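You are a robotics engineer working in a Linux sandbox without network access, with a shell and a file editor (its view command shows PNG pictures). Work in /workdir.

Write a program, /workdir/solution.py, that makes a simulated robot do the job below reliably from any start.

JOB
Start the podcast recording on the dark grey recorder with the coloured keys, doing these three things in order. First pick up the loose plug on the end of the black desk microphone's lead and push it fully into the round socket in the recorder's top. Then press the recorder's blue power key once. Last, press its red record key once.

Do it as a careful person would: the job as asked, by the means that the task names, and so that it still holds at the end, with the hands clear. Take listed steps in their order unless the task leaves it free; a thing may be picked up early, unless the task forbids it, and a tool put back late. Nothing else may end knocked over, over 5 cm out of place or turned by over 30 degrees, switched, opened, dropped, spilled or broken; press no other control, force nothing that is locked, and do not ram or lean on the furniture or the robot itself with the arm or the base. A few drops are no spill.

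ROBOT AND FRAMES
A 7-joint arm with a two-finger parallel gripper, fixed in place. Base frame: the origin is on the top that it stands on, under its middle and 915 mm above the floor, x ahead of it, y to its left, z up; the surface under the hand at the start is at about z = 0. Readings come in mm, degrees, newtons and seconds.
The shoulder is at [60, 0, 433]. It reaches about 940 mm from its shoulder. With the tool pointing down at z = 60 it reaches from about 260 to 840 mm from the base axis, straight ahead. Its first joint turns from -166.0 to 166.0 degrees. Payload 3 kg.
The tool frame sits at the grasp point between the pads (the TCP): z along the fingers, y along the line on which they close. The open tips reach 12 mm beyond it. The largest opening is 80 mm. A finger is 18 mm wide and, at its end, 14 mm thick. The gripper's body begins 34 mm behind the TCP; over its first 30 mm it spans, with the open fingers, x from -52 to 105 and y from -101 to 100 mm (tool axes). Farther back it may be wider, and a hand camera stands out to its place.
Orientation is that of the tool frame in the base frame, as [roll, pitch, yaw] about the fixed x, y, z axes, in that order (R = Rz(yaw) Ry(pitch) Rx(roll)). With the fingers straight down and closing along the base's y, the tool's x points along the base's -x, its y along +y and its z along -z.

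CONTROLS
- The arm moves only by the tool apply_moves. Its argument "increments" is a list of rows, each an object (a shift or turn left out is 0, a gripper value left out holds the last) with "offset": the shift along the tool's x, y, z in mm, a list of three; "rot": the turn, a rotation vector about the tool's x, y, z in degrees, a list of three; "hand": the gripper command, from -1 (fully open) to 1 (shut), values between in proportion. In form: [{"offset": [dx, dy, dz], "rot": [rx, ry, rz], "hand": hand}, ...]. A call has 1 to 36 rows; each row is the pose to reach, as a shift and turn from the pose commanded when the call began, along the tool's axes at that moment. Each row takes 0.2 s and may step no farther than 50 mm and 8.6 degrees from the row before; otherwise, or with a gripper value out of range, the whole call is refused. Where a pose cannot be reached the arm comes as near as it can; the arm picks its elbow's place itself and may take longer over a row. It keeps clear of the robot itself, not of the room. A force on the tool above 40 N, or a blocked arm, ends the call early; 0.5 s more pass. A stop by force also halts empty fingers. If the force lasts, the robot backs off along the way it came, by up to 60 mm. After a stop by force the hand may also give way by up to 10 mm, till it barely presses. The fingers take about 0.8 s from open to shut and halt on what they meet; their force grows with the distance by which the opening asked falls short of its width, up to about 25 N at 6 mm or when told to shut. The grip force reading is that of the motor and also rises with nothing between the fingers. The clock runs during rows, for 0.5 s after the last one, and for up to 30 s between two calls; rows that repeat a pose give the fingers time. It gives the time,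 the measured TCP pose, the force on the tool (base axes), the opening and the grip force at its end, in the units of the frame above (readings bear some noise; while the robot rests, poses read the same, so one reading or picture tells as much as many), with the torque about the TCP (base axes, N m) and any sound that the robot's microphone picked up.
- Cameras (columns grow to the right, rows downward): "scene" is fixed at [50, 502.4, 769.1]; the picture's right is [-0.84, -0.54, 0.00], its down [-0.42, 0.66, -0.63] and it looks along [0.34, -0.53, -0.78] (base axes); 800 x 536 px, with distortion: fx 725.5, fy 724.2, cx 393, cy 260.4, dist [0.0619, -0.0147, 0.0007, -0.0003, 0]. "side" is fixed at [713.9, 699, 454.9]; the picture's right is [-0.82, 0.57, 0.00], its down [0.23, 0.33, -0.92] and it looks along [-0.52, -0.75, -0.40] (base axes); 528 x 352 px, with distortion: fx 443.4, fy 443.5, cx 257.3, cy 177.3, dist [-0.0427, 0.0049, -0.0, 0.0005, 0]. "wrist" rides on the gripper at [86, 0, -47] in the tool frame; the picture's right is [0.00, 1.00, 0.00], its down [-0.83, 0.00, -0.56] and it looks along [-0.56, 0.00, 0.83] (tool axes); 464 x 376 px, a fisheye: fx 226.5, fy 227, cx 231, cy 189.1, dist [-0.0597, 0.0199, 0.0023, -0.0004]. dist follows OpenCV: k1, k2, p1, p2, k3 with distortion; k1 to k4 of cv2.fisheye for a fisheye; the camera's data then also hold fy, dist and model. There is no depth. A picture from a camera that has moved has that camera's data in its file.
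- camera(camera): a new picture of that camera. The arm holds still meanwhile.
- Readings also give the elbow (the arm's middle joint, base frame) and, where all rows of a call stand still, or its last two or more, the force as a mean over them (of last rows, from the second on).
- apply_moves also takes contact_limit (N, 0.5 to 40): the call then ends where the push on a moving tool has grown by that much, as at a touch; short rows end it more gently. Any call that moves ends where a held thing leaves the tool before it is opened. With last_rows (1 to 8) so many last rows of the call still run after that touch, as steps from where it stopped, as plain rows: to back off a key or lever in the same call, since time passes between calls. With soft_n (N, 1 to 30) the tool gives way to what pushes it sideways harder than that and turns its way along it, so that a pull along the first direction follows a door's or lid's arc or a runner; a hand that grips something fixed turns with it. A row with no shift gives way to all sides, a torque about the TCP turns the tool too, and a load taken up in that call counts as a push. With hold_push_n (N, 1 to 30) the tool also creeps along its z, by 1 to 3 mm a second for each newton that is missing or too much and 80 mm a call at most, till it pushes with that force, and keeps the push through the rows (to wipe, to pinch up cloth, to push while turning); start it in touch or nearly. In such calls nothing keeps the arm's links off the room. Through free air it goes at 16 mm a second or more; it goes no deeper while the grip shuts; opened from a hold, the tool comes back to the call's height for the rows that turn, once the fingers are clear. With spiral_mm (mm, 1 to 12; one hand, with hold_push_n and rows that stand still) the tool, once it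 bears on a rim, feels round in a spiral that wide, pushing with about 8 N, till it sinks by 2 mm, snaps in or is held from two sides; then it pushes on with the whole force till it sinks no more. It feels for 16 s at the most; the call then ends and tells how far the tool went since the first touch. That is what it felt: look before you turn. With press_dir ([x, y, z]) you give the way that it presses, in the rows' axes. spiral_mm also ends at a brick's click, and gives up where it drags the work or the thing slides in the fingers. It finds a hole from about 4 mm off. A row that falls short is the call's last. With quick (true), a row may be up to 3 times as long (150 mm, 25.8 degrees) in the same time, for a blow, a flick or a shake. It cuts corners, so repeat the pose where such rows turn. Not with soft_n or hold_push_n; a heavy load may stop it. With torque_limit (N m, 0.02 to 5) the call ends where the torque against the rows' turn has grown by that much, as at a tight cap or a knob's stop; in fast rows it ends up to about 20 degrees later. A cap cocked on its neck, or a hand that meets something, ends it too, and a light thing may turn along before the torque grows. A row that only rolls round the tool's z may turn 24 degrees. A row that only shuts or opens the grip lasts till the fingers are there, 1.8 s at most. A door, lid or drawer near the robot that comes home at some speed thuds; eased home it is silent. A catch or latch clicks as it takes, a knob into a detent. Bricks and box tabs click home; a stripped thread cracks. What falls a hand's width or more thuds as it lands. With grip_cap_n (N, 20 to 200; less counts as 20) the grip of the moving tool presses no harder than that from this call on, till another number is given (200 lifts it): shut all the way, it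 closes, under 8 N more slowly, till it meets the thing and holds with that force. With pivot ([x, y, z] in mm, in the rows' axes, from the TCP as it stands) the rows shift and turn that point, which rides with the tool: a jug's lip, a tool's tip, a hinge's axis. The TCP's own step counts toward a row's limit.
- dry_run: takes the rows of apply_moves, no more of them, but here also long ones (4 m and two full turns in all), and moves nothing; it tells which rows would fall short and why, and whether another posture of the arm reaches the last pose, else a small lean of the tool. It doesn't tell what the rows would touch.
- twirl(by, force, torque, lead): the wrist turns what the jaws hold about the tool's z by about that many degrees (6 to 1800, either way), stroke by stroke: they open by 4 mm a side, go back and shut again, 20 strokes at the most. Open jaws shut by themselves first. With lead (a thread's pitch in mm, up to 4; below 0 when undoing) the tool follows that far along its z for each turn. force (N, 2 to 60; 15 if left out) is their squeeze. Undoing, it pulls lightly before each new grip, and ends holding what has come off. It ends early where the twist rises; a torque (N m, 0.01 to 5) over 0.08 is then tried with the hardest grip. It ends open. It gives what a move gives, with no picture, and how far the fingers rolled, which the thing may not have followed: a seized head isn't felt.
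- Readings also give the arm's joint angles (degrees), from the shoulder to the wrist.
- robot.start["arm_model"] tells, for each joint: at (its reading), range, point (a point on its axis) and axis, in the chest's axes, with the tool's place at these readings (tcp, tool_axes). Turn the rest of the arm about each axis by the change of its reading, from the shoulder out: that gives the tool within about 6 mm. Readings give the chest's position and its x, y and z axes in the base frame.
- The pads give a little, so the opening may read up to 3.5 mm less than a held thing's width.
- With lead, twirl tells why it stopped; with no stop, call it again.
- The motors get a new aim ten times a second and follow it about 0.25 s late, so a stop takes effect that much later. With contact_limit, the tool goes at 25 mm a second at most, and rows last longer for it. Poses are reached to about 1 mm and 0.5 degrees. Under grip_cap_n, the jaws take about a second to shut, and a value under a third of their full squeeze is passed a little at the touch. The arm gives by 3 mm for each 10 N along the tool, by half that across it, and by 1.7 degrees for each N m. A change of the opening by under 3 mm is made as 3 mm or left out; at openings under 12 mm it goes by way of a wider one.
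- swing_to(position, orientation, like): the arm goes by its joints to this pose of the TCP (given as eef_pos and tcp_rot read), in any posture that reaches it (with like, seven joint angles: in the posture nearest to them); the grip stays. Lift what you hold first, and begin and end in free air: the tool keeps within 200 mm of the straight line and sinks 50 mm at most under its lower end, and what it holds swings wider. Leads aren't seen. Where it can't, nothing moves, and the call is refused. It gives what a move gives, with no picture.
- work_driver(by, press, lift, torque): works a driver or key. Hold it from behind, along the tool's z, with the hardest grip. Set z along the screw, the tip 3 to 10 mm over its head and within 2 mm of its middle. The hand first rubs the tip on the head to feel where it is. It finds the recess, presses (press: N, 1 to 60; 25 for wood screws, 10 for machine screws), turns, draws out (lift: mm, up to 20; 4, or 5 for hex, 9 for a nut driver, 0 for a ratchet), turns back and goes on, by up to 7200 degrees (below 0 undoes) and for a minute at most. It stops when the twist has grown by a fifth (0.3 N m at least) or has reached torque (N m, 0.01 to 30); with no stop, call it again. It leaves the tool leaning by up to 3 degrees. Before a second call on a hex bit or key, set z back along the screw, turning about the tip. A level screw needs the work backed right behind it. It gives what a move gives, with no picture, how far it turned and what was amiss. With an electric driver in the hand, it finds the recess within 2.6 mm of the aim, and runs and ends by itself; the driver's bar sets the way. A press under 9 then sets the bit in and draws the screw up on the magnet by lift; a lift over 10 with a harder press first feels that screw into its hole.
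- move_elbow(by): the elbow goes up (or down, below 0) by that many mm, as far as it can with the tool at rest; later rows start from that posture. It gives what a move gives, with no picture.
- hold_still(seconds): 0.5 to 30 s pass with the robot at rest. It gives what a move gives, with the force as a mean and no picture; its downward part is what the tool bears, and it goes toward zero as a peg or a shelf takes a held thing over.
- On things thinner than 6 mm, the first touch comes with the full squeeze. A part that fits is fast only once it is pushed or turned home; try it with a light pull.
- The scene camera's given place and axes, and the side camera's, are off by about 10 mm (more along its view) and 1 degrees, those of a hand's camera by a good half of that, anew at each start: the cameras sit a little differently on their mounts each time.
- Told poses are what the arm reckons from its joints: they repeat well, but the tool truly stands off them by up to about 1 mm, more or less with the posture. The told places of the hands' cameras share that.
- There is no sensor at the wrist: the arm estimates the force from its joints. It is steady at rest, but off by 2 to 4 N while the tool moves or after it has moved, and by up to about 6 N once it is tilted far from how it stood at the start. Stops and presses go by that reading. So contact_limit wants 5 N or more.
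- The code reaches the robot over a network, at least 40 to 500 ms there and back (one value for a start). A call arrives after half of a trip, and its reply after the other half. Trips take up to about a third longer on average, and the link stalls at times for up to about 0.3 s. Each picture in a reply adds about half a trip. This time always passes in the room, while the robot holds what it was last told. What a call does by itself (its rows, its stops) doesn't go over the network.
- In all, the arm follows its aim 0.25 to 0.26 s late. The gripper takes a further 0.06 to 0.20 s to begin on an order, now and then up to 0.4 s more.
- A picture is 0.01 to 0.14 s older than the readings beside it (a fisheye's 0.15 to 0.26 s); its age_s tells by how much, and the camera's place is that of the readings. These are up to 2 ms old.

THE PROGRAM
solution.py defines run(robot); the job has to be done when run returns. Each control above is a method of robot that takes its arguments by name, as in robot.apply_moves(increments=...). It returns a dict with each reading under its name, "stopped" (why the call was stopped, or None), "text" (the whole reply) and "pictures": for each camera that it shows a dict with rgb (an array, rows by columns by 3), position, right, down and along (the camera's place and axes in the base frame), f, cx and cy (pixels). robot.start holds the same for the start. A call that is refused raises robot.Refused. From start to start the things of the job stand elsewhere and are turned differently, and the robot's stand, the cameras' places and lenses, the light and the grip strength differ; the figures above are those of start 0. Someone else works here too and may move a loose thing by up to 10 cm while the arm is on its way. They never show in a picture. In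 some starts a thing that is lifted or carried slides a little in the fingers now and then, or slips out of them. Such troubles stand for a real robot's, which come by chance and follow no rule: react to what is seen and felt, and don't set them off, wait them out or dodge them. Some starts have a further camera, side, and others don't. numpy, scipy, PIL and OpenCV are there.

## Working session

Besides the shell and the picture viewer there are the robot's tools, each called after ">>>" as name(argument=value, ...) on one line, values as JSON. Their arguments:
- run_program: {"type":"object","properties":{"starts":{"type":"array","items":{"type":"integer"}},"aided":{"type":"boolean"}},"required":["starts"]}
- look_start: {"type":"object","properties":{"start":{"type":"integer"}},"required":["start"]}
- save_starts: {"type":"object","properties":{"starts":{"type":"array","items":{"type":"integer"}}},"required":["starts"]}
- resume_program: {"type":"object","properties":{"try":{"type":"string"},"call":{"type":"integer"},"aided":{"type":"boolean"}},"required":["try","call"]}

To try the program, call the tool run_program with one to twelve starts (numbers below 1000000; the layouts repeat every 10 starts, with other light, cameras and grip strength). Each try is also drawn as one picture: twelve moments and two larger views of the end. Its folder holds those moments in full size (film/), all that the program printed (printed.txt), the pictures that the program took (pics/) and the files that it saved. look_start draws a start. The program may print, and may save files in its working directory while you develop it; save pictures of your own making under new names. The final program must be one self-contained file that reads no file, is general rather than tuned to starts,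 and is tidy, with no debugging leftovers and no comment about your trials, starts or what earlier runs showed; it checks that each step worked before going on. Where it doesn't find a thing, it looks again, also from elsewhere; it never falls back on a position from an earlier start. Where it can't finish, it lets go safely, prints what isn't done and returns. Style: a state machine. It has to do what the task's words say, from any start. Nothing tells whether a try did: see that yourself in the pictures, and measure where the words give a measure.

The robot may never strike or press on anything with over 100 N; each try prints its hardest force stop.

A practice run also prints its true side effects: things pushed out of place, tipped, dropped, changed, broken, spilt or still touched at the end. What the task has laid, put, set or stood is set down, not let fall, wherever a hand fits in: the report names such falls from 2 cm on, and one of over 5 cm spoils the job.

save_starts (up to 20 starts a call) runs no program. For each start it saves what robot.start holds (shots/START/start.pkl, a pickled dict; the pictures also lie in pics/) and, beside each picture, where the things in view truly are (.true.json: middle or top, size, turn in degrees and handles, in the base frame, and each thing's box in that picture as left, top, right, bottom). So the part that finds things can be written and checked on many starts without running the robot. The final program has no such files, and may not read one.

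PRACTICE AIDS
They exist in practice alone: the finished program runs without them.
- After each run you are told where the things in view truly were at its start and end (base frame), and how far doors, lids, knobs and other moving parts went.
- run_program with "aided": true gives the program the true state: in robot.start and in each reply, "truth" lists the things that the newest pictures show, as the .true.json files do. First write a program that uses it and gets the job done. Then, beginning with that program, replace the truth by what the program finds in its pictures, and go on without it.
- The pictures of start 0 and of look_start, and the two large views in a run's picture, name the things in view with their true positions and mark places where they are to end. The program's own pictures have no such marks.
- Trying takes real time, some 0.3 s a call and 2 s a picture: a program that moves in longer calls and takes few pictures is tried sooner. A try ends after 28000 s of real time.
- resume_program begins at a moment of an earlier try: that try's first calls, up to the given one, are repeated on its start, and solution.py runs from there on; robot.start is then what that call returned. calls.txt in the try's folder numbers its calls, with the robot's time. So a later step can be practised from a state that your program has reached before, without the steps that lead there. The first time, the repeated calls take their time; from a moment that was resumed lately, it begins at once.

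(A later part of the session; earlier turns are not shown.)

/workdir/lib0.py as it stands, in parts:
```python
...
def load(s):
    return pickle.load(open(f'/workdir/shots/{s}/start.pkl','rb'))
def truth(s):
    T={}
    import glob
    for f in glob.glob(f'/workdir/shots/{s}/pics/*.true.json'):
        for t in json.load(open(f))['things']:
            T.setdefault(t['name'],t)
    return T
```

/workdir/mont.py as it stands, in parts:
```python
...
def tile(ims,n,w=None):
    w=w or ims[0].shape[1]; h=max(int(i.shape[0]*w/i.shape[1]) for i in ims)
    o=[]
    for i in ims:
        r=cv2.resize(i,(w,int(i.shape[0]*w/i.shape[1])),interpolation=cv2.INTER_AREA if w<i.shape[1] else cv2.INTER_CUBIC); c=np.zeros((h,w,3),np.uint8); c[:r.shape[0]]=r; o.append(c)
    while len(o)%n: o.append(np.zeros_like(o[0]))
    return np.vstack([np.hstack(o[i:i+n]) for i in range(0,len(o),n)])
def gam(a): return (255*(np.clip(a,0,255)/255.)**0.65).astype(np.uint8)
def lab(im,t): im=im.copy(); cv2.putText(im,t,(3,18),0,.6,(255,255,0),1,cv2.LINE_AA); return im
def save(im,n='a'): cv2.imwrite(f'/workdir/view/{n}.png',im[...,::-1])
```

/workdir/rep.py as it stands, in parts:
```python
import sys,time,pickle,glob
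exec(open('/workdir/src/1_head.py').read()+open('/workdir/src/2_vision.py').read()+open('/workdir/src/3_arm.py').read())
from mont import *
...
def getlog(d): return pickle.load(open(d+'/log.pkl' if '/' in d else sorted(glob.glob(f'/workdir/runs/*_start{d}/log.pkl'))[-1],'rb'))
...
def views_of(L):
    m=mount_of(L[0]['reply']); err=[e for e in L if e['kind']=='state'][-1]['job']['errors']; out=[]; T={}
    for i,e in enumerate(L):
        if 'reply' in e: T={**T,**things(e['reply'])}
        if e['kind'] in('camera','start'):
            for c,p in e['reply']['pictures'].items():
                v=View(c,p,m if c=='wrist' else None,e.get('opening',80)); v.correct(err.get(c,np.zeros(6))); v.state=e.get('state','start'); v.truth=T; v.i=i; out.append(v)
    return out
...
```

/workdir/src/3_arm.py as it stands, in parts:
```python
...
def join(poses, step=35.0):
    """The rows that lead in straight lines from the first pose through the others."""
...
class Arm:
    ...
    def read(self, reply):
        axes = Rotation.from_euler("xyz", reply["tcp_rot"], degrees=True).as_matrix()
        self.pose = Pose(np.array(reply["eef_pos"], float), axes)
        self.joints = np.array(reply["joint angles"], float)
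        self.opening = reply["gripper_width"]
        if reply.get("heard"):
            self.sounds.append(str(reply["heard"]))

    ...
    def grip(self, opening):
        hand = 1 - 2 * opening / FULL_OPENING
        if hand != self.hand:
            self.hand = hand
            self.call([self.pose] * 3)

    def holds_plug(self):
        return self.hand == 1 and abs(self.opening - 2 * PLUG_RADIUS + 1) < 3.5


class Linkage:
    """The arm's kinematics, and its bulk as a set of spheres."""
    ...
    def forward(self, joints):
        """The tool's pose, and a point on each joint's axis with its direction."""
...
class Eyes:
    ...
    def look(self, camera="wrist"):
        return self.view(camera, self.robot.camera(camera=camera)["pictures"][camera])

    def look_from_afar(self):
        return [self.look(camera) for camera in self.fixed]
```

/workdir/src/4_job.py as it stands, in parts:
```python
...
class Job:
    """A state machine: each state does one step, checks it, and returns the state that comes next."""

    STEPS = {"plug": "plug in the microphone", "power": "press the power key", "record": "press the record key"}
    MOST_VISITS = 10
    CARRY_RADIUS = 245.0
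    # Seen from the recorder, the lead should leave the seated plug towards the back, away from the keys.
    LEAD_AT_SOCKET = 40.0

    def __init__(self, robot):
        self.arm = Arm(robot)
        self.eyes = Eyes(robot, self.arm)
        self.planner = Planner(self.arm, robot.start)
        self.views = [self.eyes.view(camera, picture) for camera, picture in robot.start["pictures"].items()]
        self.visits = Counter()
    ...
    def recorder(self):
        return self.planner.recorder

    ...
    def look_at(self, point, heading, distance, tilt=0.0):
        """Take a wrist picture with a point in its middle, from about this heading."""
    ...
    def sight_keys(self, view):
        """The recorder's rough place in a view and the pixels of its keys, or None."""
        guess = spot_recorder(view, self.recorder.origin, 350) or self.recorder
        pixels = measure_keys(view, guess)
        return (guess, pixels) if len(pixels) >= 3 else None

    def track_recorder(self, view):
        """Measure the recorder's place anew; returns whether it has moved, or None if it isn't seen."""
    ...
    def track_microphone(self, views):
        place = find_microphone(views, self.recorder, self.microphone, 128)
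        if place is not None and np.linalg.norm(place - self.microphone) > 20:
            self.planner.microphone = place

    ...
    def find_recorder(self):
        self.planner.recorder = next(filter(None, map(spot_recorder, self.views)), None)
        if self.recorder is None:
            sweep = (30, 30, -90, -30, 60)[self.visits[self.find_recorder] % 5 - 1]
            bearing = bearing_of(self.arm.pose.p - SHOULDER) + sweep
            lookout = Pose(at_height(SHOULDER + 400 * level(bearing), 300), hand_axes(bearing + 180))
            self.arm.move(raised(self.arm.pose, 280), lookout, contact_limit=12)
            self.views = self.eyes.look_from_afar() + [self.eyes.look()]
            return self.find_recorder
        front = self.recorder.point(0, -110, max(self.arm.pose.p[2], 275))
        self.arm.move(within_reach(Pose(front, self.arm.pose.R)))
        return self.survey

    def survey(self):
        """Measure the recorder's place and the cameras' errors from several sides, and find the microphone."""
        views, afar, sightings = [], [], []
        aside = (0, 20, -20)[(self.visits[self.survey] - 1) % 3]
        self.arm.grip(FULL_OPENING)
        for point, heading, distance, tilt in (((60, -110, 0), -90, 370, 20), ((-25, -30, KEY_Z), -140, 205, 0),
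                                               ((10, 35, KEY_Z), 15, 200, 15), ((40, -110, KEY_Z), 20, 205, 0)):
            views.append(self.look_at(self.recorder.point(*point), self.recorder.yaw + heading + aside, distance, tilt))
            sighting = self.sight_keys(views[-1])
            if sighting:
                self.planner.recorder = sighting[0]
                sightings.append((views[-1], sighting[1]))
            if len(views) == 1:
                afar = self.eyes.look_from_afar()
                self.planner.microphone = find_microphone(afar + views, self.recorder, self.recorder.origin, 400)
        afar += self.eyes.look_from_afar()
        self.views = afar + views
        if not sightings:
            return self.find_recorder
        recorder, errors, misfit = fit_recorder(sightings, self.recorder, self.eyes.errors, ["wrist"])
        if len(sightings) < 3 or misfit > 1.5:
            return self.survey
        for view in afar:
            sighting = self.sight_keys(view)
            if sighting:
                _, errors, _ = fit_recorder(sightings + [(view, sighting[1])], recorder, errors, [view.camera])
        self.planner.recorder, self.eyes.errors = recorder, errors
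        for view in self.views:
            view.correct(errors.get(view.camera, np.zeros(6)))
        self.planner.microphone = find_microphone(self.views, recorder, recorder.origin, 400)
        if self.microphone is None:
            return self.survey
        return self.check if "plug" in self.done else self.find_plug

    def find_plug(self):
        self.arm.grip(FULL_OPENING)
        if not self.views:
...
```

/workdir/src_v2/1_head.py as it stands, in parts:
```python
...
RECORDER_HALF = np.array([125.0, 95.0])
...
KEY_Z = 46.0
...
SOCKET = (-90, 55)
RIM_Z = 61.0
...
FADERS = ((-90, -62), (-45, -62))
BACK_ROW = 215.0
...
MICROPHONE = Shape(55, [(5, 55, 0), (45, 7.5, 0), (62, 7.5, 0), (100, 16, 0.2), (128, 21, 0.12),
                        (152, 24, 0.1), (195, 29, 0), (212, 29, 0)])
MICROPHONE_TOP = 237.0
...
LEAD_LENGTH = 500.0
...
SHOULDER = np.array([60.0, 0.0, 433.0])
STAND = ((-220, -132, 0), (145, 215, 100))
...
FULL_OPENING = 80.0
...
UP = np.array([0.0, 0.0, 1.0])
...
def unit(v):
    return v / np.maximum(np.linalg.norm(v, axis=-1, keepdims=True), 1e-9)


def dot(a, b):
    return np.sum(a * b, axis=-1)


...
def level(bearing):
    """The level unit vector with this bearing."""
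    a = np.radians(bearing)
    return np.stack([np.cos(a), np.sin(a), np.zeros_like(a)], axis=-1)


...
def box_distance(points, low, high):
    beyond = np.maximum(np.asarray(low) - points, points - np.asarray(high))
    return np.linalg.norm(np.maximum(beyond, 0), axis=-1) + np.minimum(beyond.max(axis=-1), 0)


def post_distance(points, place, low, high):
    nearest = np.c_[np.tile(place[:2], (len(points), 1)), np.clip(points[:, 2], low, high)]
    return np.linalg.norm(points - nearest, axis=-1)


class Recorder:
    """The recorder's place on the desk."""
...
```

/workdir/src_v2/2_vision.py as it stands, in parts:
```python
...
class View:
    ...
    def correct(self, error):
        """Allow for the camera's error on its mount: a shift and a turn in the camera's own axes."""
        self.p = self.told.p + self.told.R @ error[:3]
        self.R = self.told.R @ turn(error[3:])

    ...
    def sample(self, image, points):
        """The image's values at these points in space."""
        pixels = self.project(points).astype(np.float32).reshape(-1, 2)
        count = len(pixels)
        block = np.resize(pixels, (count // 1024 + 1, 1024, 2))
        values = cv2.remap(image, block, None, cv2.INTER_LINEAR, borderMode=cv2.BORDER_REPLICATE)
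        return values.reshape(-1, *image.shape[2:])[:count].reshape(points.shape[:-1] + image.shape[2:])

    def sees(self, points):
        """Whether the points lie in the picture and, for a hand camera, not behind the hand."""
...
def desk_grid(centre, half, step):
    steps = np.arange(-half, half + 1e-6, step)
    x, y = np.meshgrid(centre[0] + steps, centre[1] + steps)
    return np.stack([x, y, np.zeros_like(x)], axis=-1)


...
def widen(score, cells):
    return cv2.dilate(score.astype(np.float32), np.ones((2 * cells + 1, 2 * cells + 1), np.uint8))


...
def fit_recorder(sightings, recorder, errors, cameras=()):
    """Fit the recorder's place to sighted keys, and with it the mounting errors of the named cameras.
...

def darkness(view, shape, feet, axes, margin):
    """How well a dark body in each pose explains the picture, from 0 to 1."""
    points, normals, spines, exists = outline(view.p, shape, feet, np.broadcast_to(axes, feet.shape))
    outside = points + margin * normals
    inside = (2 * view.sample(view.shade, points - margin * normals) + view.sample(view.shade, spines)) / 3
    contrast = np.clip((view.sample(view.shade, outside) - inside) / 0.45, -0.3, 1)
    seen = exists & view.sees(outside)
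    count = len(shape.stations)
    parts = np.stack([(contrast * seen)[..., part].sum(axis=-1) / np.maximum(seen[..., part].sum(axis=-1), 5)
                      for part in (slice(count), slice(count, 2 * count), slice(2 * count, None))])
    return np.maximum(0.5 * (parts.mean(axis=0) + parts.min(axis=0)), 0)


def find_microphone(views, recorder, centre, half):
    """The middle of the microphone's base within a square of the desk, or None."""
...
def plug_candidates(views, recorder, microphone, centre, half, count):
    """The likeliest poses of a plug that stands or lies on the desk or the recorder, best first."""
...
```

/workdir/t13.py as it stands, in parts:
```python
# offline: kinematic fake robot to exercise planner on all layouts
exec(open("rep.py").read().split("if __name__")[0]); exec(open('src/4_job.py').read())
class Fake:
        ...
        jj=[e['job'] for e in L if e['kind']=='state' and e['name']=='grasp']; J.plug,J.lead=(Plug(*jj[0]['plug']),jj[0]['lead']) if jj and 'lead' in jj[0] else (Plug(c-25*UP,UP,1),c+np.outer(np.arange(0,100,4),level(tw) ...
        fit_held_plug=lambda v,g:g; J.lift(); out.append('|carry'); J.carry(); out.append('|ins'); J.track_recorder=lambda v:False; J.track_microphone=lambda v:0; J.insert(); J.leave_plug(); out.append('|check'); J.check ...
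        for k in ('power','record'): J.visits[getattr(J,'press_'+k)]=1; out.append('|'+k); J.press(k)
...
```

```bash
cd /workdir; cat > ed.py <<'EOF'
class F:
    def __init__(s,n): s.p={'1':'src/1_head.py','2':'src/2_vision.py','3':'src/3_arm.py','4':'src/4_job.py'}[str(n)]; s.s=open(s.p).read()
    def rep(s,a,b):
        assert s.s.count(a)==1,(a,s.s.count(a)); s.s=s.s.replace(a,b); open(s.p,'w').write(s.s)
    def between(s,a,b,new):
        "replace from the start of a up to (not including) b"
        assert s.s.count(a)==1,(a,s.s.count(a)); i=s.s.index(a); j=s.s.index(b,i+1); s.s=s.s[:i]+new+s.s[j:]; open(s.p,'w').write(s.s)
EOF
python3 - <<'EOF'
from ed import F
f=F(1)
f.rep("LEAD_LENGTH = 500.0\n","LEAD_LENGTH = 500.0\nLEASH = 435.0\n")
f=F(2)
f.between("def find_microphone(","def plug_candidates(",'''def find_microphone(views, recorder, centre, half):
    """The likeliest middle of the microphone's base within a square of the desk, and how well it shows there."""
    grid = desk_grid(centre, half, 8)
    free = box_distance(recorder.local(grid)[..., :2], -RECORDER_HALF, RECORDER_HALF) > 35
    scores = np.array([darkness(view, MICROPHONE, grid, UP, 6) * free for view in views])
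    total = sum((0.77 * widen(score, 1) + 0.23 * score) ** 2 for score in scores)
    return grid.reshape(-1, 3)[total.argmax()], total.max()


''')
f.rep("""    distance = np.linalg.norm((grid - microphone)[..., :2], axis=-1)
    free = (distance > MICROPHONE.foot_radius) & (distance < LEAD_LENGTH) & (box_distance(grid, *STAND) > 10)
""","""    out = (grid - microphone) * [1, 1, 0]
    distance = np.linalg.norm(out, axis=-1)
    free = (distance > MICROPHONE.foot_radius + 15) & (distance < LEAD_LENGTH) & (box_distance(grid, *STAND) > 10)
    free &= dot(out, unit(recorder.origin - microphone)) > -0.2 * distance
""")
f=F(3)
f.rep("""    # Spheres in the tool's frame, as x, y, z and radius. The fingers aren't among them.
""","""    # Spheres in the tool's frame, as x, y, z and radius. Those of the fingers cover every opening.
    FINGERS = np.array([(0, y, -8, 22) for y in (-38, 0, 38)], float)
""")
f.between("    def spheres(self, joints):","class Planner",'''    def spheres(self, joints):
        """The centres and radii of the spheres that make up the fingers, the hand and the forearm."""
        tool, points, axes = self.forward(joints)
        elbow, wrist, bulge = points[3], points[4], axes[5]
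        forearm = [wrist + share * (elbow - wrist) + aside * bulge
                   for share, aside in ((0, 0), (0, 75), (0.2, 70), (0.4, 45), (0.6, 15), (0.8, 0))]
        hand = np.r_[self.FINGERS, self.HAND]
        return np.r_[tool.p + hand[:, :3] @ tool.R.T, forearm], np.r_[hand[:, 3], [57] * len(forearm)]


''')
f.between("    MARGINS = ","    def straight_way",'''    # The room wanted from the desk, the recorder and its knobs; from the robot's stand and column, the things at the
    # back and the microphone; and, while the plug is held, before its lead comes taut.
    MARGINS = np.array([4, 4, 8, 15, 15, 15, 35, 20])

    def __init__(self, arm, start):
        self.arm = arm
        self.linkage = Linkage(start)
        self.recorder = None
        self.microphone = None

    def clearances(self, centres, radii):
        """Each sphere's distance from each thing, with the things in rows."""
        local = self.recorder.local(centres)
        knobs = [post_distance(local, place, 0, RIM_Z - 13) - 13 for place in (SOCKET, *FADERS)]
        microphone = (np.full(len(centres), 1000.0) if self.microphone is None
                      else post_distance(centres, self.microphone, 0, MICROPHONE_TOP - 25) - 29)
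        return np.array([centres[:, 2], box_distance(local, [*-RECORDER_HALF, 0], [*RECORDER_HALF, KEY_Z]),
                         np.min(knobs, axis=0), box_distance(centres, *STAND),
                         post_distance(centres, SHOULDER, 0, SHOULDER[2]) - 80, BACK_ROW - local[:, 1],
                         microphone]) - radii

    def room_for(self, pose, opening):
        """How far the hand, with its fingers this far apart, would be from the nearest thing."""
        fingers = [(0, side * (opening / 2 + y), z, 8) for side in (-1, 1) for y, z in ((7, 4), (13, -18))]
        spheres = np.r_[fingers, self.linkage.HAND]
        return self.clearances(pose.p + spheres[:, :3] @ pose.R.T, spheres[:, 3]).min()

    def gaps(self, joints):
        """The room that is left in a posture, in the order of MARGINS. The fingers may touch the desk and recorder."""
        centres, radii = self.linkage.spheres(joints)
        clearances = self.clearances(centres, radii)
        clearances[:3, :len(self.linkage.FINGERS)] = 1000
        stretch = np.linalg.norm(centres[1] + 52 * UP - self.microphone) if self.arm.holds_plug() else 0
        return np.append(clearances.min(axis=1), LEASH - stretch)

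    def risk(self, postures, miss):
        """By how much, in all, the arm would lack room in these postures, miss its poses or twist its forearm."""
        gaps = np.array([self.gaps(joints) for joints in postures])
        cost = np.maximum(self.MARGINS - gaps, 0) + 5 * np.maximum(-gaps, 0)
        allowed = np.where(cost[0] > 0, 1.1 * cost[0] + 3, 0)
        twist = max(abs(postures[-1][4]) - 70, 0) / 8
        return np.maximum(cost.max(axis=0) - allowed, cost[-1]).sum() + 3 * max(miss - 2, 0) + twist

''')
f=F(4)
f.between("    def track_microphone(self, views):","    # Handling the plug",'''    def locate_microphone(self, views):
        place, score = find_microphone(views, self.recorder, self.recorder.origin, 400)
        self.planner.microphone = place if score > 0.6 else self.microphone

    def microphone_moved(self, views):
        """Whether the microphone shows much better somewhere else than where it was."""
        here, around = (find_microphone(views, self.recorder, self.microphone, half)[1] for half in (16, 128))
        return around > here + 0.5

''')
f.rep("""                self.planner.microphone = find_microphone(afar + views, self.recorder, self.recorder.origin, 400)
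""","""                self.locate_microphone(afar + views)
""")
f.rep("""        self.planner.microphone = find_microphone(self.views, recorder, recorder.origin, 400)
""","""        self.locate_microphone(self.views)
""")
f.between("    def find_plug(self):","    def inspect_plug",'''    def find_plug(self):
        """List the likeliest places of the plug, with those last that have been searched in vain."""
        plugs = plug_candidates(self.views, self.recorder, self.microphone, self.microphone, LEAD_LENGTH, 6)
        plugs.sort(key=lambda plug: sum(np.linalg.norm(plug.foot - place) < 40 for place in self.searched))
        self.candidates = plugs[:3]
        return self.inspect_plug

''')
f.rep("""        if not self.candidates:
            return self.find_plug
        guess = self.candidates.pop(0)
""","""        if not self.candidates:
            return self.survey
        guess = self.candidates.pop(0)
        self.searched.append(guess.foot)
""")
f.rep("""        self.plug, self.lead = plug, lead
        self.track_microphone(views + self.eyes.look_from_afar())
        return self.grasp
""","""        self.plug, self.lead, self.searched = plug, lead, []
        return self.survey if self.microphone_moved(views + self.eyes.look_from_afar()) else self.grasp
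""")
f.rep("""        self.candidates = []
        self.plug = None
""","""        self.candidates = []
        self.searched = []
        self.plug = None
""")
f.rep("""        self.candidates, self.views = [], []
        return self.survey
""","""        return self.survey
""")
f.rep("""        moved = self.track_recorder(view)
        if moved is None:
            return self.survey
        self.track_microphone([view] + self.eyes.look_from_afar())
""","""        if self.track_recorder(view) is None or self.microphone_moved([view] + self.eyes.look_from_afar()):
            return self.survey
""")
f.rep("""            self.views = []
            return self.find_plug
""","""            return self.survey
""")
f.rep("MOST_VISITS = 10","MOST_VISITS = 15")
EOF
cat > t21.py <<'EOF'
exec(open("rep.py").read().split("if __name__")[0])
for d in sorted(glob.glob('runs/009*')+glob.glob('runs/010*')+['runs/011_start56','runs/011_start53']):
    L=getlog(d); V=views_of(L); prev=0; out=[]
    for i,e in enumerate(L):
        if e['kind']!='state': continue
        vs=[v for v in V if prev<v.i<i]; prev=i
        if e['name'] in('inspect_plug','check','survey') and len(vs)>=3 and len(out)<6:
            rec=Recorder(*e['job']['rec'][1:]); m=np.array(vs[-1].truth['desk microphone']['centre'])*[1,1,0]
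            if e['name']=='survey':
                for w in (vs[:3],vs,[v for v in vs if v.camera!='side']):
                    p,s=find_microphone(w,rec,rec.origin,400); out.append('%.1f@%.0f'%(s,np.linalg.norm(p-m)))
                out[-3:]=['S['+' '.join(out[-3:])+']']
            else: out.append('%s %.1f/%.1f|%.1f'%(e['name'][:1],*[find_microphone(vs,rec,c,h)[1] for c,h in((m,16),(m,128),(m+[50,50,0],16))]))
    print(d[-2:],' '.join(out))
EOF
python3 t21.py; sed -i 's/J.track_microphone=lambda v:0/J.microphone_moved=lambda v:0/; s/out.append(.pitch%.0f lih%.0f n%.0f f%.0f h%.0f.%(pitch_of(J.grip),J.lead_in_hand,\*J.bearings))/out.append("pitch%.0f lih%.0f h%.0f q5 %.0f"%(pitch_of(J.grip),J.lead_in_hand,wrap(heading_and_lean(J.arm.pose)[0]-rec.yaw),J.arm.joints[4]))/' t13.py; python3 t13.py 40 31 42 33 44 45 46 47 48 49 | grep -v "^The mic"
```

```text
31 S[1.2@5 1.4@4 1.3@4] i 0.4/0.4|0.1 c 1.1/1.1|0.1
32 S[1.8@3 2.0@3 1.7@3] i 0.9/0.9|0.4 c 1.2/1.2|0.3
33 S[1.9@7 2.1@2 1.3@2] i 0.6/0.6|0.0 i 0.3/0.3|0.1 i 0.3/0.3|0.3 i 0.8/1.0|0.1 c 0.9/1.0|0.0
34 S[2.0@5 2.2@3 1.7@5] i 1.0/1.0|0.1 c 1.5/1.5|0.1
35 S[2.1@4 2.8@4 2.0@4] i 1.0/1.0|0.1 c 1.6/1.6|0.2
37 S[0.9@26 1.0@9 0.5@30] i 1.0/1.0|0.3 S[1.4@9 2.4@6 2.0@3] i 0.9/0.9|0.3 S[0.9@26 1.0@9 0.5@9] i 0.9/0.9|0.3
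40 S[1.9@5 3.6@5 1.7@3] i 1.3/1.3|0.1 c 1.3/1.3|0.1
42 S[2.3@5 3.7@5 2.4@3] i 1.6/1.6|0.2 c 1.6/1.6|0.1
44 S[2.1@3 3.7@3 2.7@3] i 0.9/0.9|0.1 c 1.6/1.6|0.1
45 S[2.3@4 4.6@4 2.6@4] i 1.2/1.2|0.1 c 1.3/1.3|0.2
46 S[1.5@3 2.0@3 1.5@3] i 1.3/1.3|0.6 S[1.7@3 2.8@3 2.3@3] i 1.1/1.1|0.2 c 0.6/0.6|0.1
47 S[2.3@5 3.8@5 2.7@5] i 2.2/2.2|0.2 c 1.6/1.6|0.1
48 S[0.7@15 1.3@6 0.9@340] i 0.4/0.6|0.2 S[1.0@3 1.7@3 1.3@3] i 0.4/0.6|0.2 S[0.6@15 1.4@6 0.9@4] i 1.0/1.0|0.1
49 S[2.1@5 3.4@4 2.3@4] i 1.5/1.5|0.2 c 1.2/1.2|0.1
53 S[1.6@4 2.9@4 1.2@336] i 1.7/1.7|0.0 S[2.1@4 3.7@4 1.7@4] i 1.9/1.9|0.0 S[1.2@5 2.5@5 1.1@336] i 1.6/1.6|0.0
56 S[1.8@5 3.0@5 2.4@4] i 0.1/0.5|0.3 S[2.2@3 4.6@3 3.8@3] S[2.0@5 3.7@5 2.7@5] i 0.5/1.3|0.1 i 0.3/0.3|0.2
40 0/0 0/2 0/0 0/0 |insp 0/0 0/0 0/0 |grasp 0/0 pitch15 lih44 h-37 q5 27 |carry 0/0 |ins 0/0 |check 0/0 |power 0/2 |record 0/0 0/0
31 0/0 0/0 0/0 0/0 |insp 0/0 0/0 0/0 |grasp 0/0 pitch15 lih48 h-15 q5 21 |carry 0/0 |ins 0/0 |check 0/0 |power 2/0 |record 0/0 0/0
42 0/0 0/1 0/0 0/0 |insp 0/0 0/0 0/0 |grasp 8/0(1.5s) pitch5 lih12 h127 q5 -26 |carry 0/0 |ins 0/0 |check 0/0 |power 0/2 |record 0/0 0/0
33 0/0 0/1 0/0 0/0 |insp 0/0 0/0 0/0 |grasp 0/0 pitch15 lih31 h15 q5 7 |carry 0/0 |ins 0/0 |check 0/0 |power 4/0 |record 0/0 0/0
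44 0/0 0/0 0/0 0/0 |insp 0/0 0/0 0/0 |grasp 2/0 pitch5 lih-52 h176 q5 -4 |carry 5/0 |ins 0/0 |check 0/0 |power 2/0 |record 0/0 0/0
45 0/0 0/4 0/0 0/0 |insp 0/0 0/0 0/0 |grasp 0/0 pitch15 lih-46 h133 q5 -24 |carry 5/0 |ins 0/0 |check 0/0 |power 2/0 |record 0/0 0/0
46 0/0 0/0 0/0 0/0 |insp 0/0 0/0 0/0 |grasp 2/0 pitch5 lih-52 h123 q5 -32 |carry 5/0 |ins 0/0 |check 0/0 |power 2/0 |record 0/0 0/0
47 0/0 0/0 0/0 0/0 |insp 0/0 0/0 0/0 |grasp 2/0 pitch25 lih45 h-27 q5 24 |carry 0/0 |ins 0/0 |check 0/0 |power 0/1 |record 0/0 0/0
48 0/0 4/0 0/0 0/0 |insp 0/0 0/0 0/0 |grasp 0/0 pitch15 lih-44 h83 q5 -35 |carry 5/0 |ins 0/0 |check 0/0 |power 2/0 |record 0/0 0/0
49 0/0 0/0 0/0 0/0 |insp 0/0 0/0 0/0 |grasp 0/0 pitch15 lih40 h-39 q5 3 |carry 0/0 |ins 0/0 |check 0/0 |power 2/0 |record 0/0 0/0
```

```bash
cd /workdir; cat > t22.py <<'EOF'
exec(open("rep.py").read().split("if __name__")[0])
def fm(views, recorder, centre, half, a, b):
    grid = desk_grid(centre, half, 8); local=recorder.local(grid)
    free = (box_distance(local[..., :2], -RECORDER_HALF, RECORDER_HALF) > 35) & (local[...,1]<BACK_ROW)
    spokes=level(np.arange(0,360,20.0)); total=0
    for view in views:
        inner,outer=(grid[...,None,:]+r*spokes+3*UP for r in (46,64))
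        ring=(np.clip((view.sample(view.shade,outer)-view.sample(view.shade,inner))/0.45,-0.3,1)*view.sees(outer)).mean(axis=-1)
        for w,score in ((a,darkness(view, MICROPHONE, grid, UP, 6)),(b,np.maximum(ring,0))):
            total=total+w*(0.77 * widen(score, 1) + 0.23 * score) ** 2*free
    return grid,total
for d in sorted(glob.glob('runs/009*')+glob.glob('runs/010*')+['runs/011_start56','runs/011_start53']):
    L=getlog(d); V=views_of(L); prev=0; out=[]
    for i,e in enumerate(L):
        if e['kind']!='state': continue
        vs=[v for v in V if prev<v.i<i and v.camera!='side']; prev=i
        if e['name'] in('inspect_plug','check','survey') and len(vs)>=2 and len(out)<3:
            rec=Recorder(*e['job']['rec'][1:]); m=np.array(vs[-1].truth['desk microphone']['centre'])*[1,1,0]
            o=[]
            for w in ((vs[:2],vs) if e['name']=='survey' else (vs,)):
              for a,b in((1,0),(0,1),(1,1)):
                g,t=fm(w,rec,rec.origin,400,a,b) if e['name']=='survey' else fm(w,rec,m,128,a,b)
                dd=np.linalg.norm(g-m,axis=-1); o.append('%.1f/%.1f'%(t[dd<30].max(),t[dd>45].max()))
              o[-1]+='@%.0f;'%dd.ravel()[t.argmax()]
            out.append(e['name'][0]+'['+' '.join(o)+']')
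    print(d[-2:],' '.join(out))
EOF
python3 t22.py
```

```text
31 s[1.1/0.4 1.5/0.8 2.6/0.8@5; 1.3/0.4 2.0/1.1 3.3/1.3@4;] i[0.2/0.2 0.7/0.3 1.0/0.4@8;] c[1.0/0.4 1.1/0.4 2.1/0.5@0;]
32 s[1.5/0.3 1.8/0.8 3.3/0.8@3; 1.7/0.3 2.6/1.2 4.4/1.3@3;] i[0.6/0.2 1.4/0.3 2.0/0.4@8;] c[1.0/0.3 1.2/0.3 2.2/0.5@0;]
33 s[1.0/1.0 0.8/0.8 1.8/1.7@40; 1.3/1.0 1.5/0.8 2.8/1.8@2;] i[0.6/0.2 1.2/0.3 1.7/0.4@0;] i[0.3/0.2 1.1/0.3 1.4/0.5@8;]
34 s[1.5/0.4 1.8/0.7 3.2/0.8@5; 1.7/0.4 2.6/1.2 4.3/1.3@3;] i[0.5/0.3 1.3/0.4 1.8/0.5@0;] c[1.0/0.3 1.2/0.4 2.3/0.5@0;]
35 s[1.3/0.3 1.7/0.5 3.1/0.7@4; 2.0/0.4 2.9/1.1 4.9/1.2@4;] i[0.1/0.2 0.4/0.5 0.5/0.6@119;] c[1.0/0.5 1.2/0.2 2.2/0.6@0;]
37 s[0.4/0.4 1.0/0.5 1.3/0.8@9; 0.5/0.4 1.9/0.9 2.4/1.1@9;] i[0.6/0.4 1.4/0.4 1.9/0.9@8;] s[1.0/0.4 1.1/0.5 2.0/0.8@3; 2.0/0.4 2.6/0.8 4.6/1.0@3;]
40 s[1.0/0.3 1.4/0.5 2.4/0.7@5; 1.7/0.4 2.9/1.2 4.7/1.4@3;] i[0.5/0.4 1.2/0.4 1.6/0.7@8;] c[1.0/0.4 1.2/0.3 2.2/0.6@0;]
42 s[1.3/0.6 1.7/0.5 3.0/0.8@5; 2.4/1.0 3.3/1.2 5.8/1.5@3;] i[0.8/0.1 1.7/0.3 2.4/0.4@8;] c[1.0/0.4 1.2/0.2 2.2/0.6@0;]
44 s[1.6/0.4 1.8/0.7 3.3/0.8@3; 2.7/0.7 3.5/1.4 6.3/1.6@3;] i[0.4/0.2 1.2/0.3 1.5/0.5@8;] c[1.0/0.3 1.2/0.3 2.2/0.4@0;]
45 s[1.3/0.4 1.6/0.7 2.9/0.8@4; 2.6/0.8 3.4/1.4 6.0/1.6@4;] i[0.2/0.3 0.4/0.3 0.7/0.5@8;] c[1.0/0.4 1.2/0.2 2.2/0.5@0;]
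46 s[1.2/0.3 1.6/0.7 2.8/0.8@3; 1.5/0.3 2.9/1.4 4.3/1.6@3;] i[1.0/0.6 1.0/0.3 2.1/0.8@0;] s[1.5/0.3 1.9/0.6 3.3/0.7@3; 2.3/0.4 3.6/1.2 5.8/1.4@3;]
47 s[1.5/0.4 1.5/0.6 3.0/0.7@5; 2.7/0.7 3.2/1.4 5.9/1.6@4;] i[1.5/0.4 1.9/0.4 3.4/0.7@8;] c[1.0/0.4 1.0/0.3 2.0/0.5@0;]
48 s[0.2/0.3 0.7/0.8 0.9/0.8@4; 0.7/0.4 1.8/1.4 2.5/1.6@4;] i[0.1/0.1 0.1/0.3 0.2/0.4@128;] s[0.8/0.4 0.8/0.6 1.6/0.7@3; 1.3/0.6 2.2/1.2 3.5/1.3@3;]
49 s[1.2/0.5 1.4/0.7 2.6/0.8@5; 2.3/0.9 3.1/1.3 5.4/1.5@4;] i[1.3/0.2 1.5/0.3 2.7/0.4@0;] c[1.0/0.3 1.0/0.2 2.0/0.4@8;]
53 s[0.6/0.3 0.9/1.0 1.5/1.1@4; 0.9/0.5 1.6/1.7 2.5/1.9@4;] i[0.7/0.5 0.8/0.3 1.5/0.7@0;] s[1.1/0.3 0.9/1.1 2.0/1.2@4; 1.7/0.4 2.3/1.6 4.1/1.8@4;]
56 s[1.4/0.3 1.7/0.7 3.1/0.8@4; 2.4/0.5 3.4/1.4 5.7/1.6@4;] i[0.1/0.2 0.3/0.5 0.3/0.6@85;] s[1.7/0.4 1.6/0.6 3.4/0.9@3; 3.8/0.7 4.1/1.1 7.9/1.3@3;]
```

```bash
cd /workdir; python3 - <<'EOF'
import sys
exec(open("rep.py").read().split("if __name__")[0])
ims=[]
for s in ('48','53','37'):
    L=getlog(s); V=[v for v in views_of(L) if v.state in('survey',) and v.camera!='side'][:5]
    ims+=[lab(gam(cv2.resize(v.lens['rgb'],(464,376))),f'{s} {v.i} {v.state}') for v in V]
save(tile(ims,5,380),'a')
EOF
```

```text
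(no output)
```

View /workdir/view/a.png

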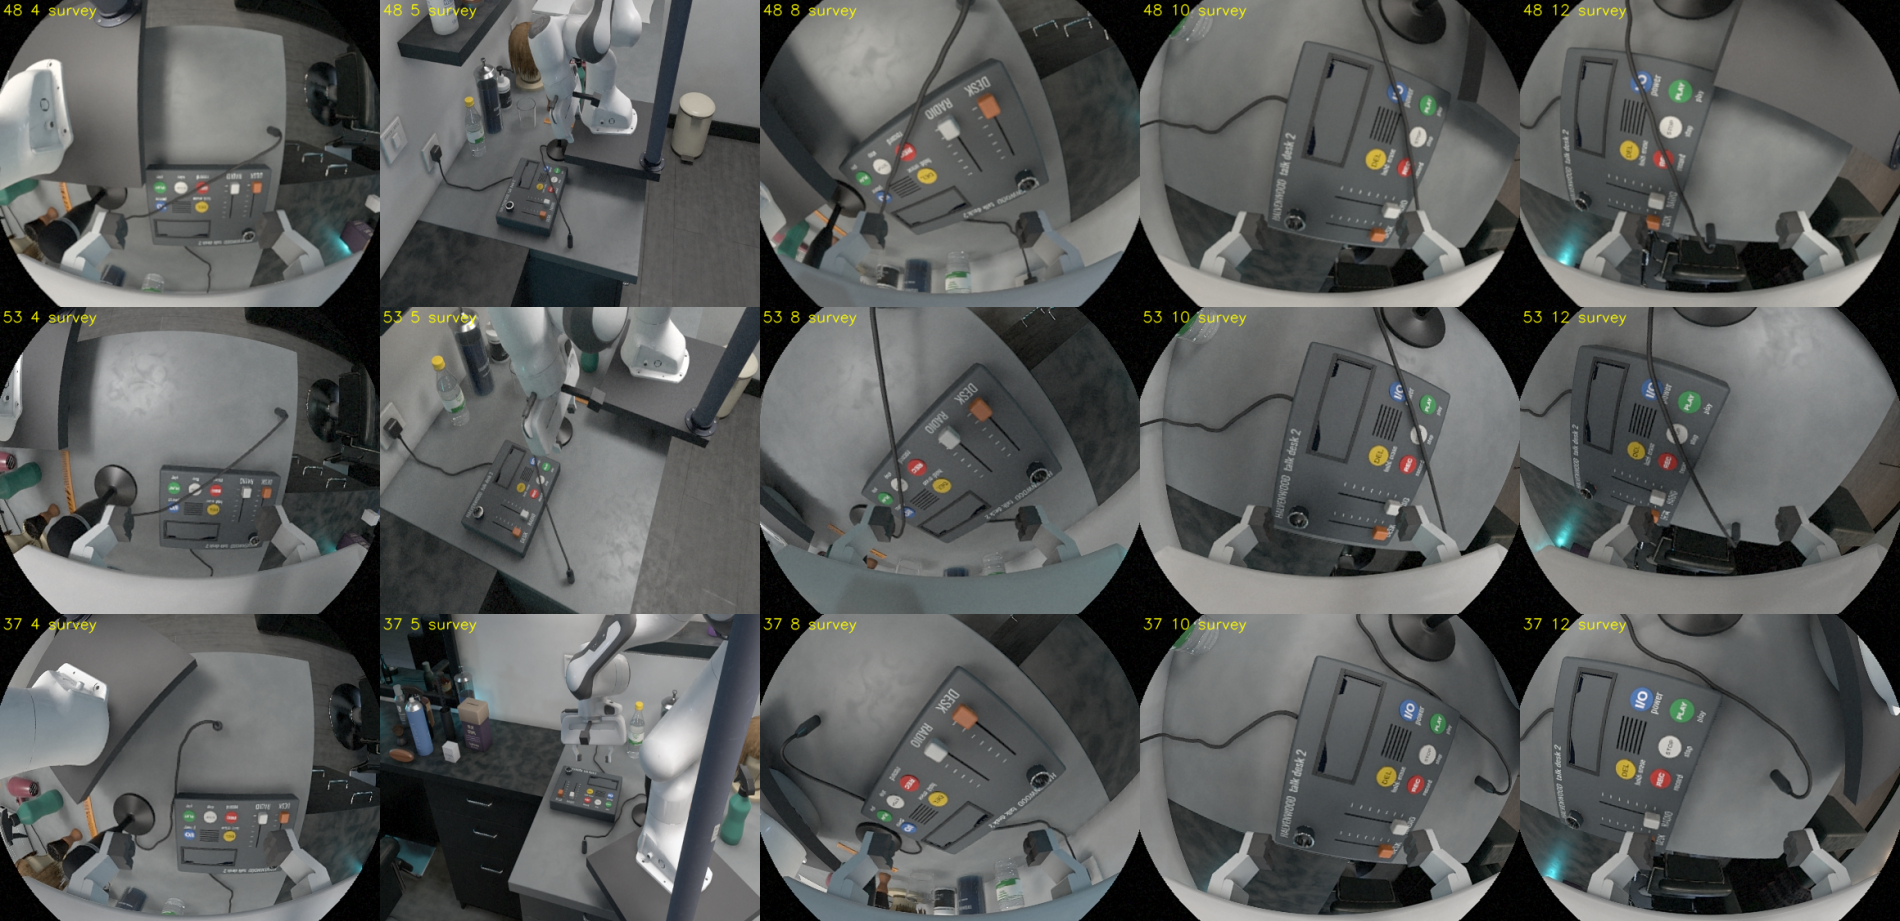

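```bash
cd /workdir; python3 - <<'EOF'
from ed import F
f=F(2)
f.between("def find_microphone(","def plug_candidates(",'''def find_microphone(views, recorder, centre, half):
    """The likeliest middle of the microphone's base within a square of the desk, and how well it shows there."""
    grid = desk_grid(centre, half, 8)
    inner, outer = (grid[..., None, :] + (MICROPHONE.foot_radius + margin) * level(np.arange(0, 360, 20.0)) + 3 * UP
                    for margin in (-9, 9))
    total = 0
    for view in views:
        round_base = np.maximum((contrast(view, outer, view.sample(view.shade, inner)) * view.sees(outer)).mean(-1), 0)
        for score in (round_base, darkness(view, MICROPHONE, grid, UP, 6)):
            total = total + (0.77 * widen(score, 1) + 0.23 * score) ** 2
    local = recorder.local(grid)
    total *= (box_distance(local[..., :2], -RECORDER_HALF, RECORDER_HALF) > 35) & (local[..., 1] < BACK_ROW)
    return grid.reshape(-1, 3)[total.argmax()], total.max()


''')
f.rep('''def darkness(view, shape''','''def contrast(view, points, shade):
    """How much lighter than the shade the picture is at these points, up to 1."""
    return np.clip((view.sample(view.shade, points) - shade) / 0.45, -0.3, 1)


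def darkness(view, shape''')
f.rep("""    contrast = np.clip((view.sample(view.shade, outside) - inside) / 0.45, -0.3, 1)
    seen = exists & view.sees(outside)
""","""    seen = exists & view.sees(outside)
    lighter = contrast(view, outside, inside) * seen
""")
f.rep("(contrast * seen)[..., part]","lighter[..., part]")
f=F(4)
f.rep("place if score > 0.6 else","place if score > 1.2 else")
f.rep("around > here + 0.5","around > here + 0.8")
f.between("    def survey(self):","    def find_plug(",'''    def survey(self):
        """Measure the recorder's place and the cameras' errors from several sides, and find the microphone."""
        views, sightings, self.views = self.views, [], []
        aside = (0, 20, -20)[(self.visits[self.survey] - 1) % 3]
        self.arm.grip(FULL_OPENING)
        for lookouts in (self.OVERVIEWS, self.CLOSE_VIEWS):
            for point, heading, distance, tilt in lookouts:
                view = self.look_at(self.recorder.point(*point), self.recorder.yaw + heading + aside, distance, tilt)
                views.append(view)
                sighting = self.sight_keys(view)
                if sighting:
                    self.planner.recorder = sighting[0]
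                    sightings.append((view, sighting[1]))
            views += self.eyes.look_from_afar()
            self.locate_microphone(views)
        if not sightings:
            return self.find_recorder
        recorder, errors, misfit = fit_recorder(sightings, self.recorder, self.eyes.errors, ["wrist"])
        if len(sightings) < 3 or misfit > 1.5:
            return self.survey
        for view in views:
            sighting = view.tool is None and self.sight_keys(view)
            if sighting:
                _, errors, _ = fit_recorder(sightings + [(view, sighting[1])], recorder, errors, [view.camera])
        self.planner.recorder, self.eyes.errors = recorder, errors
        for view in views:
            view.correct(errors.get(view.camera, np.zeros(6)))
        self.locate_microphone(views)
        if self.microphone is None:
            return self.survey
        if "plug" in self.done:
            return self.check
        self.views = views
        return self.find_plug

''')
f.rep("        self.candidates = plugs[:3]\n","        self.candidates, self.views = plugs[:3], []\n")
f.rep("""    CARRY_RADIUS = 245.0
""","""    # Where the hand's camera looks in the recorder's frame, with its heading, distance and tilt.
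    OVERVIEWS = (((60, -110, 0), -90, 370, 20), ((70, -50, 0), -15, 380, 25))
    CLOSE_VIEWS = (((40, -110, KEY_Z), 20, 205, 0), ((10, 35, KEY_Z), 15, 200, 15), ((-25, -30, KEY_Z), -140, 205, 0))
    CARRY_RADIUS = 245.0
""")
f.rep("""            self.views = self.eyes.look_from_afar() + [self.eyes.look()]
            return self.find_recorder
""","""            self.views = []
            return self.find_recorder
""")
f.rep("""        self.planner.recorder = next(filter(None, map(spot_recorder, self.views)), None)
""","""        self.views = self.views or self.eyes.look_from_afar() + [self.eyes.look()]
        self.planner.recorder = next(filter(None, map(spot_recorder, self.views)), None)
""")
EOF
cat > mkset.py <<'EOF'
# collect (views, truth) groups for survey and inspect states -> sets.pkl
exec(open("rep.py").read().split("if __name__")[0])
import os
S=[]
for d in sorted(glob.glob('runs/009*')+glob.glob('runs/01*')+glob.glob('runs/02*')):
    if not os.path.exists(d+'/log.pkl'): continue
    L=getlog(d); V=views_of(L); prev=0; seen=set(); done=False
    for i,e in enumerate(L):
        if e['kind']!='state': continue
        vs=[v for v in V if prev<v.i<i]; prev=i
        if e['name']=='release': done=True
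        if done or e['name'] not in('survey','inspect_plug') or len(vs)<3 or e['job']['mic'] is None: continue
        ps=[v.truth.get('microphone plug') for v in vs]
        p=ps[-1]
        if p is None: continue
        c=np.array(p['centre'],float); rec=e['job']['rec'][1:]
        if e['name']=='inspect_plug': vs=vs[:3]
        key=(e['name'],tuple((c/15).round()),tuple((vs[0].tool.p/40).round()) if e['name']!='survey' else 0)
        if key in seen: continue
        seen.add(key); S.append(dict(run=d,i=i,kind=e['name'],idx=[(v.i,v.camera) for v in vs],c=c,tilt=p['tilt'],rec=rec,mic=e['job']['mic']))
pickle.dump(S,open('sets.pkl','wb')); print(len(S),sum(s['tilt']>35 and s['kind']=='survey' for s in S))
EOF
python3 mkset.py
cat > t23.py <<'EOF'
exec(open("rep.py").read().split("if __name__")[0])
S=pickle.load(open('sets.pkl','rb')); cache={}
def views(s):
    if s['run'] not in cache: cache.clear(); cache[s['run']]=views_of(getlog(s['run']))
    return [v for v in cache[s['run']] if (v.i,v.camera) in s['idx']]
if __name__=='__main__':
  for s in S:
    if s['kind']!='survey' or (s['tilt']<35 and len(sys.argv)<2): continue
    rec=Recorder(*s['rec']); vs=[v for v in views(s) if v.camera!='side']
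    C=plug_candidates(vs,rec,s['mic'],s['mic'],LEAD_LENGTH,5)
    print(s['run'][-2:],s['tilt'],rec.local(s['c']).round().astype(int),' '.join(('*%.2f'%c.quality if np.linalg.norm(c.foot+25*c.axis-s['c'])<35 else '%.2f%s'%(c.quality,tuple(rec.local(c.foot+25*c.axis)[:2].round().astype(int).tolist()))) for c in C))
EOF
time python3 t23.py all
```

```text
63 6
31 4 [  73 -277   26] *4.74 0.41(20, 111) 0.35(22, 58) 0.31(-10, 198) 0.28(116, 20)
32 0 [ 100 -202   25] *4.48 0.88(101, 80) 0.83(108, 124) 0.68(159, 101) 0.45(28, 57)
33 13 [-114 -224   27] *0.80 0.43(12, 56) 0.41(1, 157) 0.38(-3, 97) *0.31
34 0 [  65 -237   25] *4.33 0.59(-113, -90) 0.48(19, 95) 0.46(43, 150) 0.44(16, 52)
35 3 [ 132 -359   25] *2.04 0.48(19, 49) 0.36(124, 96) 0.32(7, 173) 0.30(116, 36)
37 0 [  43 -226   25] *3.75 0.46(130, -85) 0.35(-63, -113) 0.34(93, 59) 0.31(17, 57)
40 0 [  40 -218   25] *4.71 0.46(258, 156) 0.46(19, 49) 0.45(136, -63) 0.45(20, 156)
42 0 [ 100 -202   25] *3.84 0.56(19, 49) 0.47(28, 113) 0.34(-5, 191) 0.31(18, 171)
44 0 [  64 -237   25] *4.38 0.43(26, 111) 0.43(17, 52) 0.42(122, 92) 0.37(116, 41)
45 3 [ 129 -360   25] *2.13 0.47(11, 151) 0.33(109, 98) 0.29(-13, 201) 0.29(-206, -54)
46 0 [ -57 -192   25] *3.78 0.63(28, 57) 0.44(246, 41) 0.30(120, 69) 0.25(120, -86)
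46 49 [ -61 -185   24] *1.43 0.74(22, 58) 0.32(119, 70) 0.28(120, -91) 0.26(96, 57)
47 0 [  43 -227   25] *4.75 0.70(110, -292) 0.50(130, -85) 0.49(22, 114) 0.46(19, 55)
48 3 [-131 -165   25] *2.39 1.18(100, -96) 0.38(25, 56) 0.36(137, -71) 0.35(40, -52)
48 1 [-100 -182   25] *3.88 0.75(100, -96) 0.48(12, 56) 0.38(44, -24) 0.33(145, -71)
48 10 [ -99 -210   26] *3.98 0.69(25, 56) 0.53(113, -98) 0.35(145, -71) 0.30(-248, -129)
49 0 [-77 -13  68] *1.97 0.56(116, 20) 0.42(-130, -79) 0.37(55, 115) 0.32(28, 57)
50 0 [  41 -218   25] *4.70 0.43(28, 56) 0.34(16, 166) 0.31(115, 98) 0.29(124, -97)
50 58 [  71 -251   21] *1.05 0.52(11, 57) 0.43(132, -229) 0.30(93, 59) 0.28(133, -150)
51 4 [  74 -277   26] *4.40 0.77(28, 57) 0.25(28, 153) 0.23(-194, -45) 0.22(88, 55)
51 90 [-51   0  53] 0.62(14, 59) 0.37(172, 49) 0.37(93, 59) *0.26 0.20(-174, -73)
53 13 [-113 -223   27] *1.80 0.57(25, 56) 0.50(20, 160) 0.50(-124, -67) 0.45(-248, -60)
53 63 [ -59 -238   20] 0.65(12, 56) *0.61 0.57(-244, -65) 0.50(-124, -63) 0.47(-171, -189)
53 0 [ -72 -228   25] *4.58 0.65(-129, -60) 0.65(18, 53) 0.50(-177, -48) 0.34(-218, -84)
56 0 [ -56 -191   25] *3.39 0.52(22, 58) 0.37(195, 70) 0.26(57, 17) 0.24(116, 26)
56 45 [-90 107  24] 0.64(11, 57) *0.46 0.39(93, 60) 0.36(28, 197) 0.30(91, -69)
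56 90 [-103  111    9] 0.64(22, 58) *0.51 0.35(-107, 41) 0.28(-120, 83) 0.25(62, 39)
real	1m54.957s
user	1m53.070s
sys	0m1.546s
```

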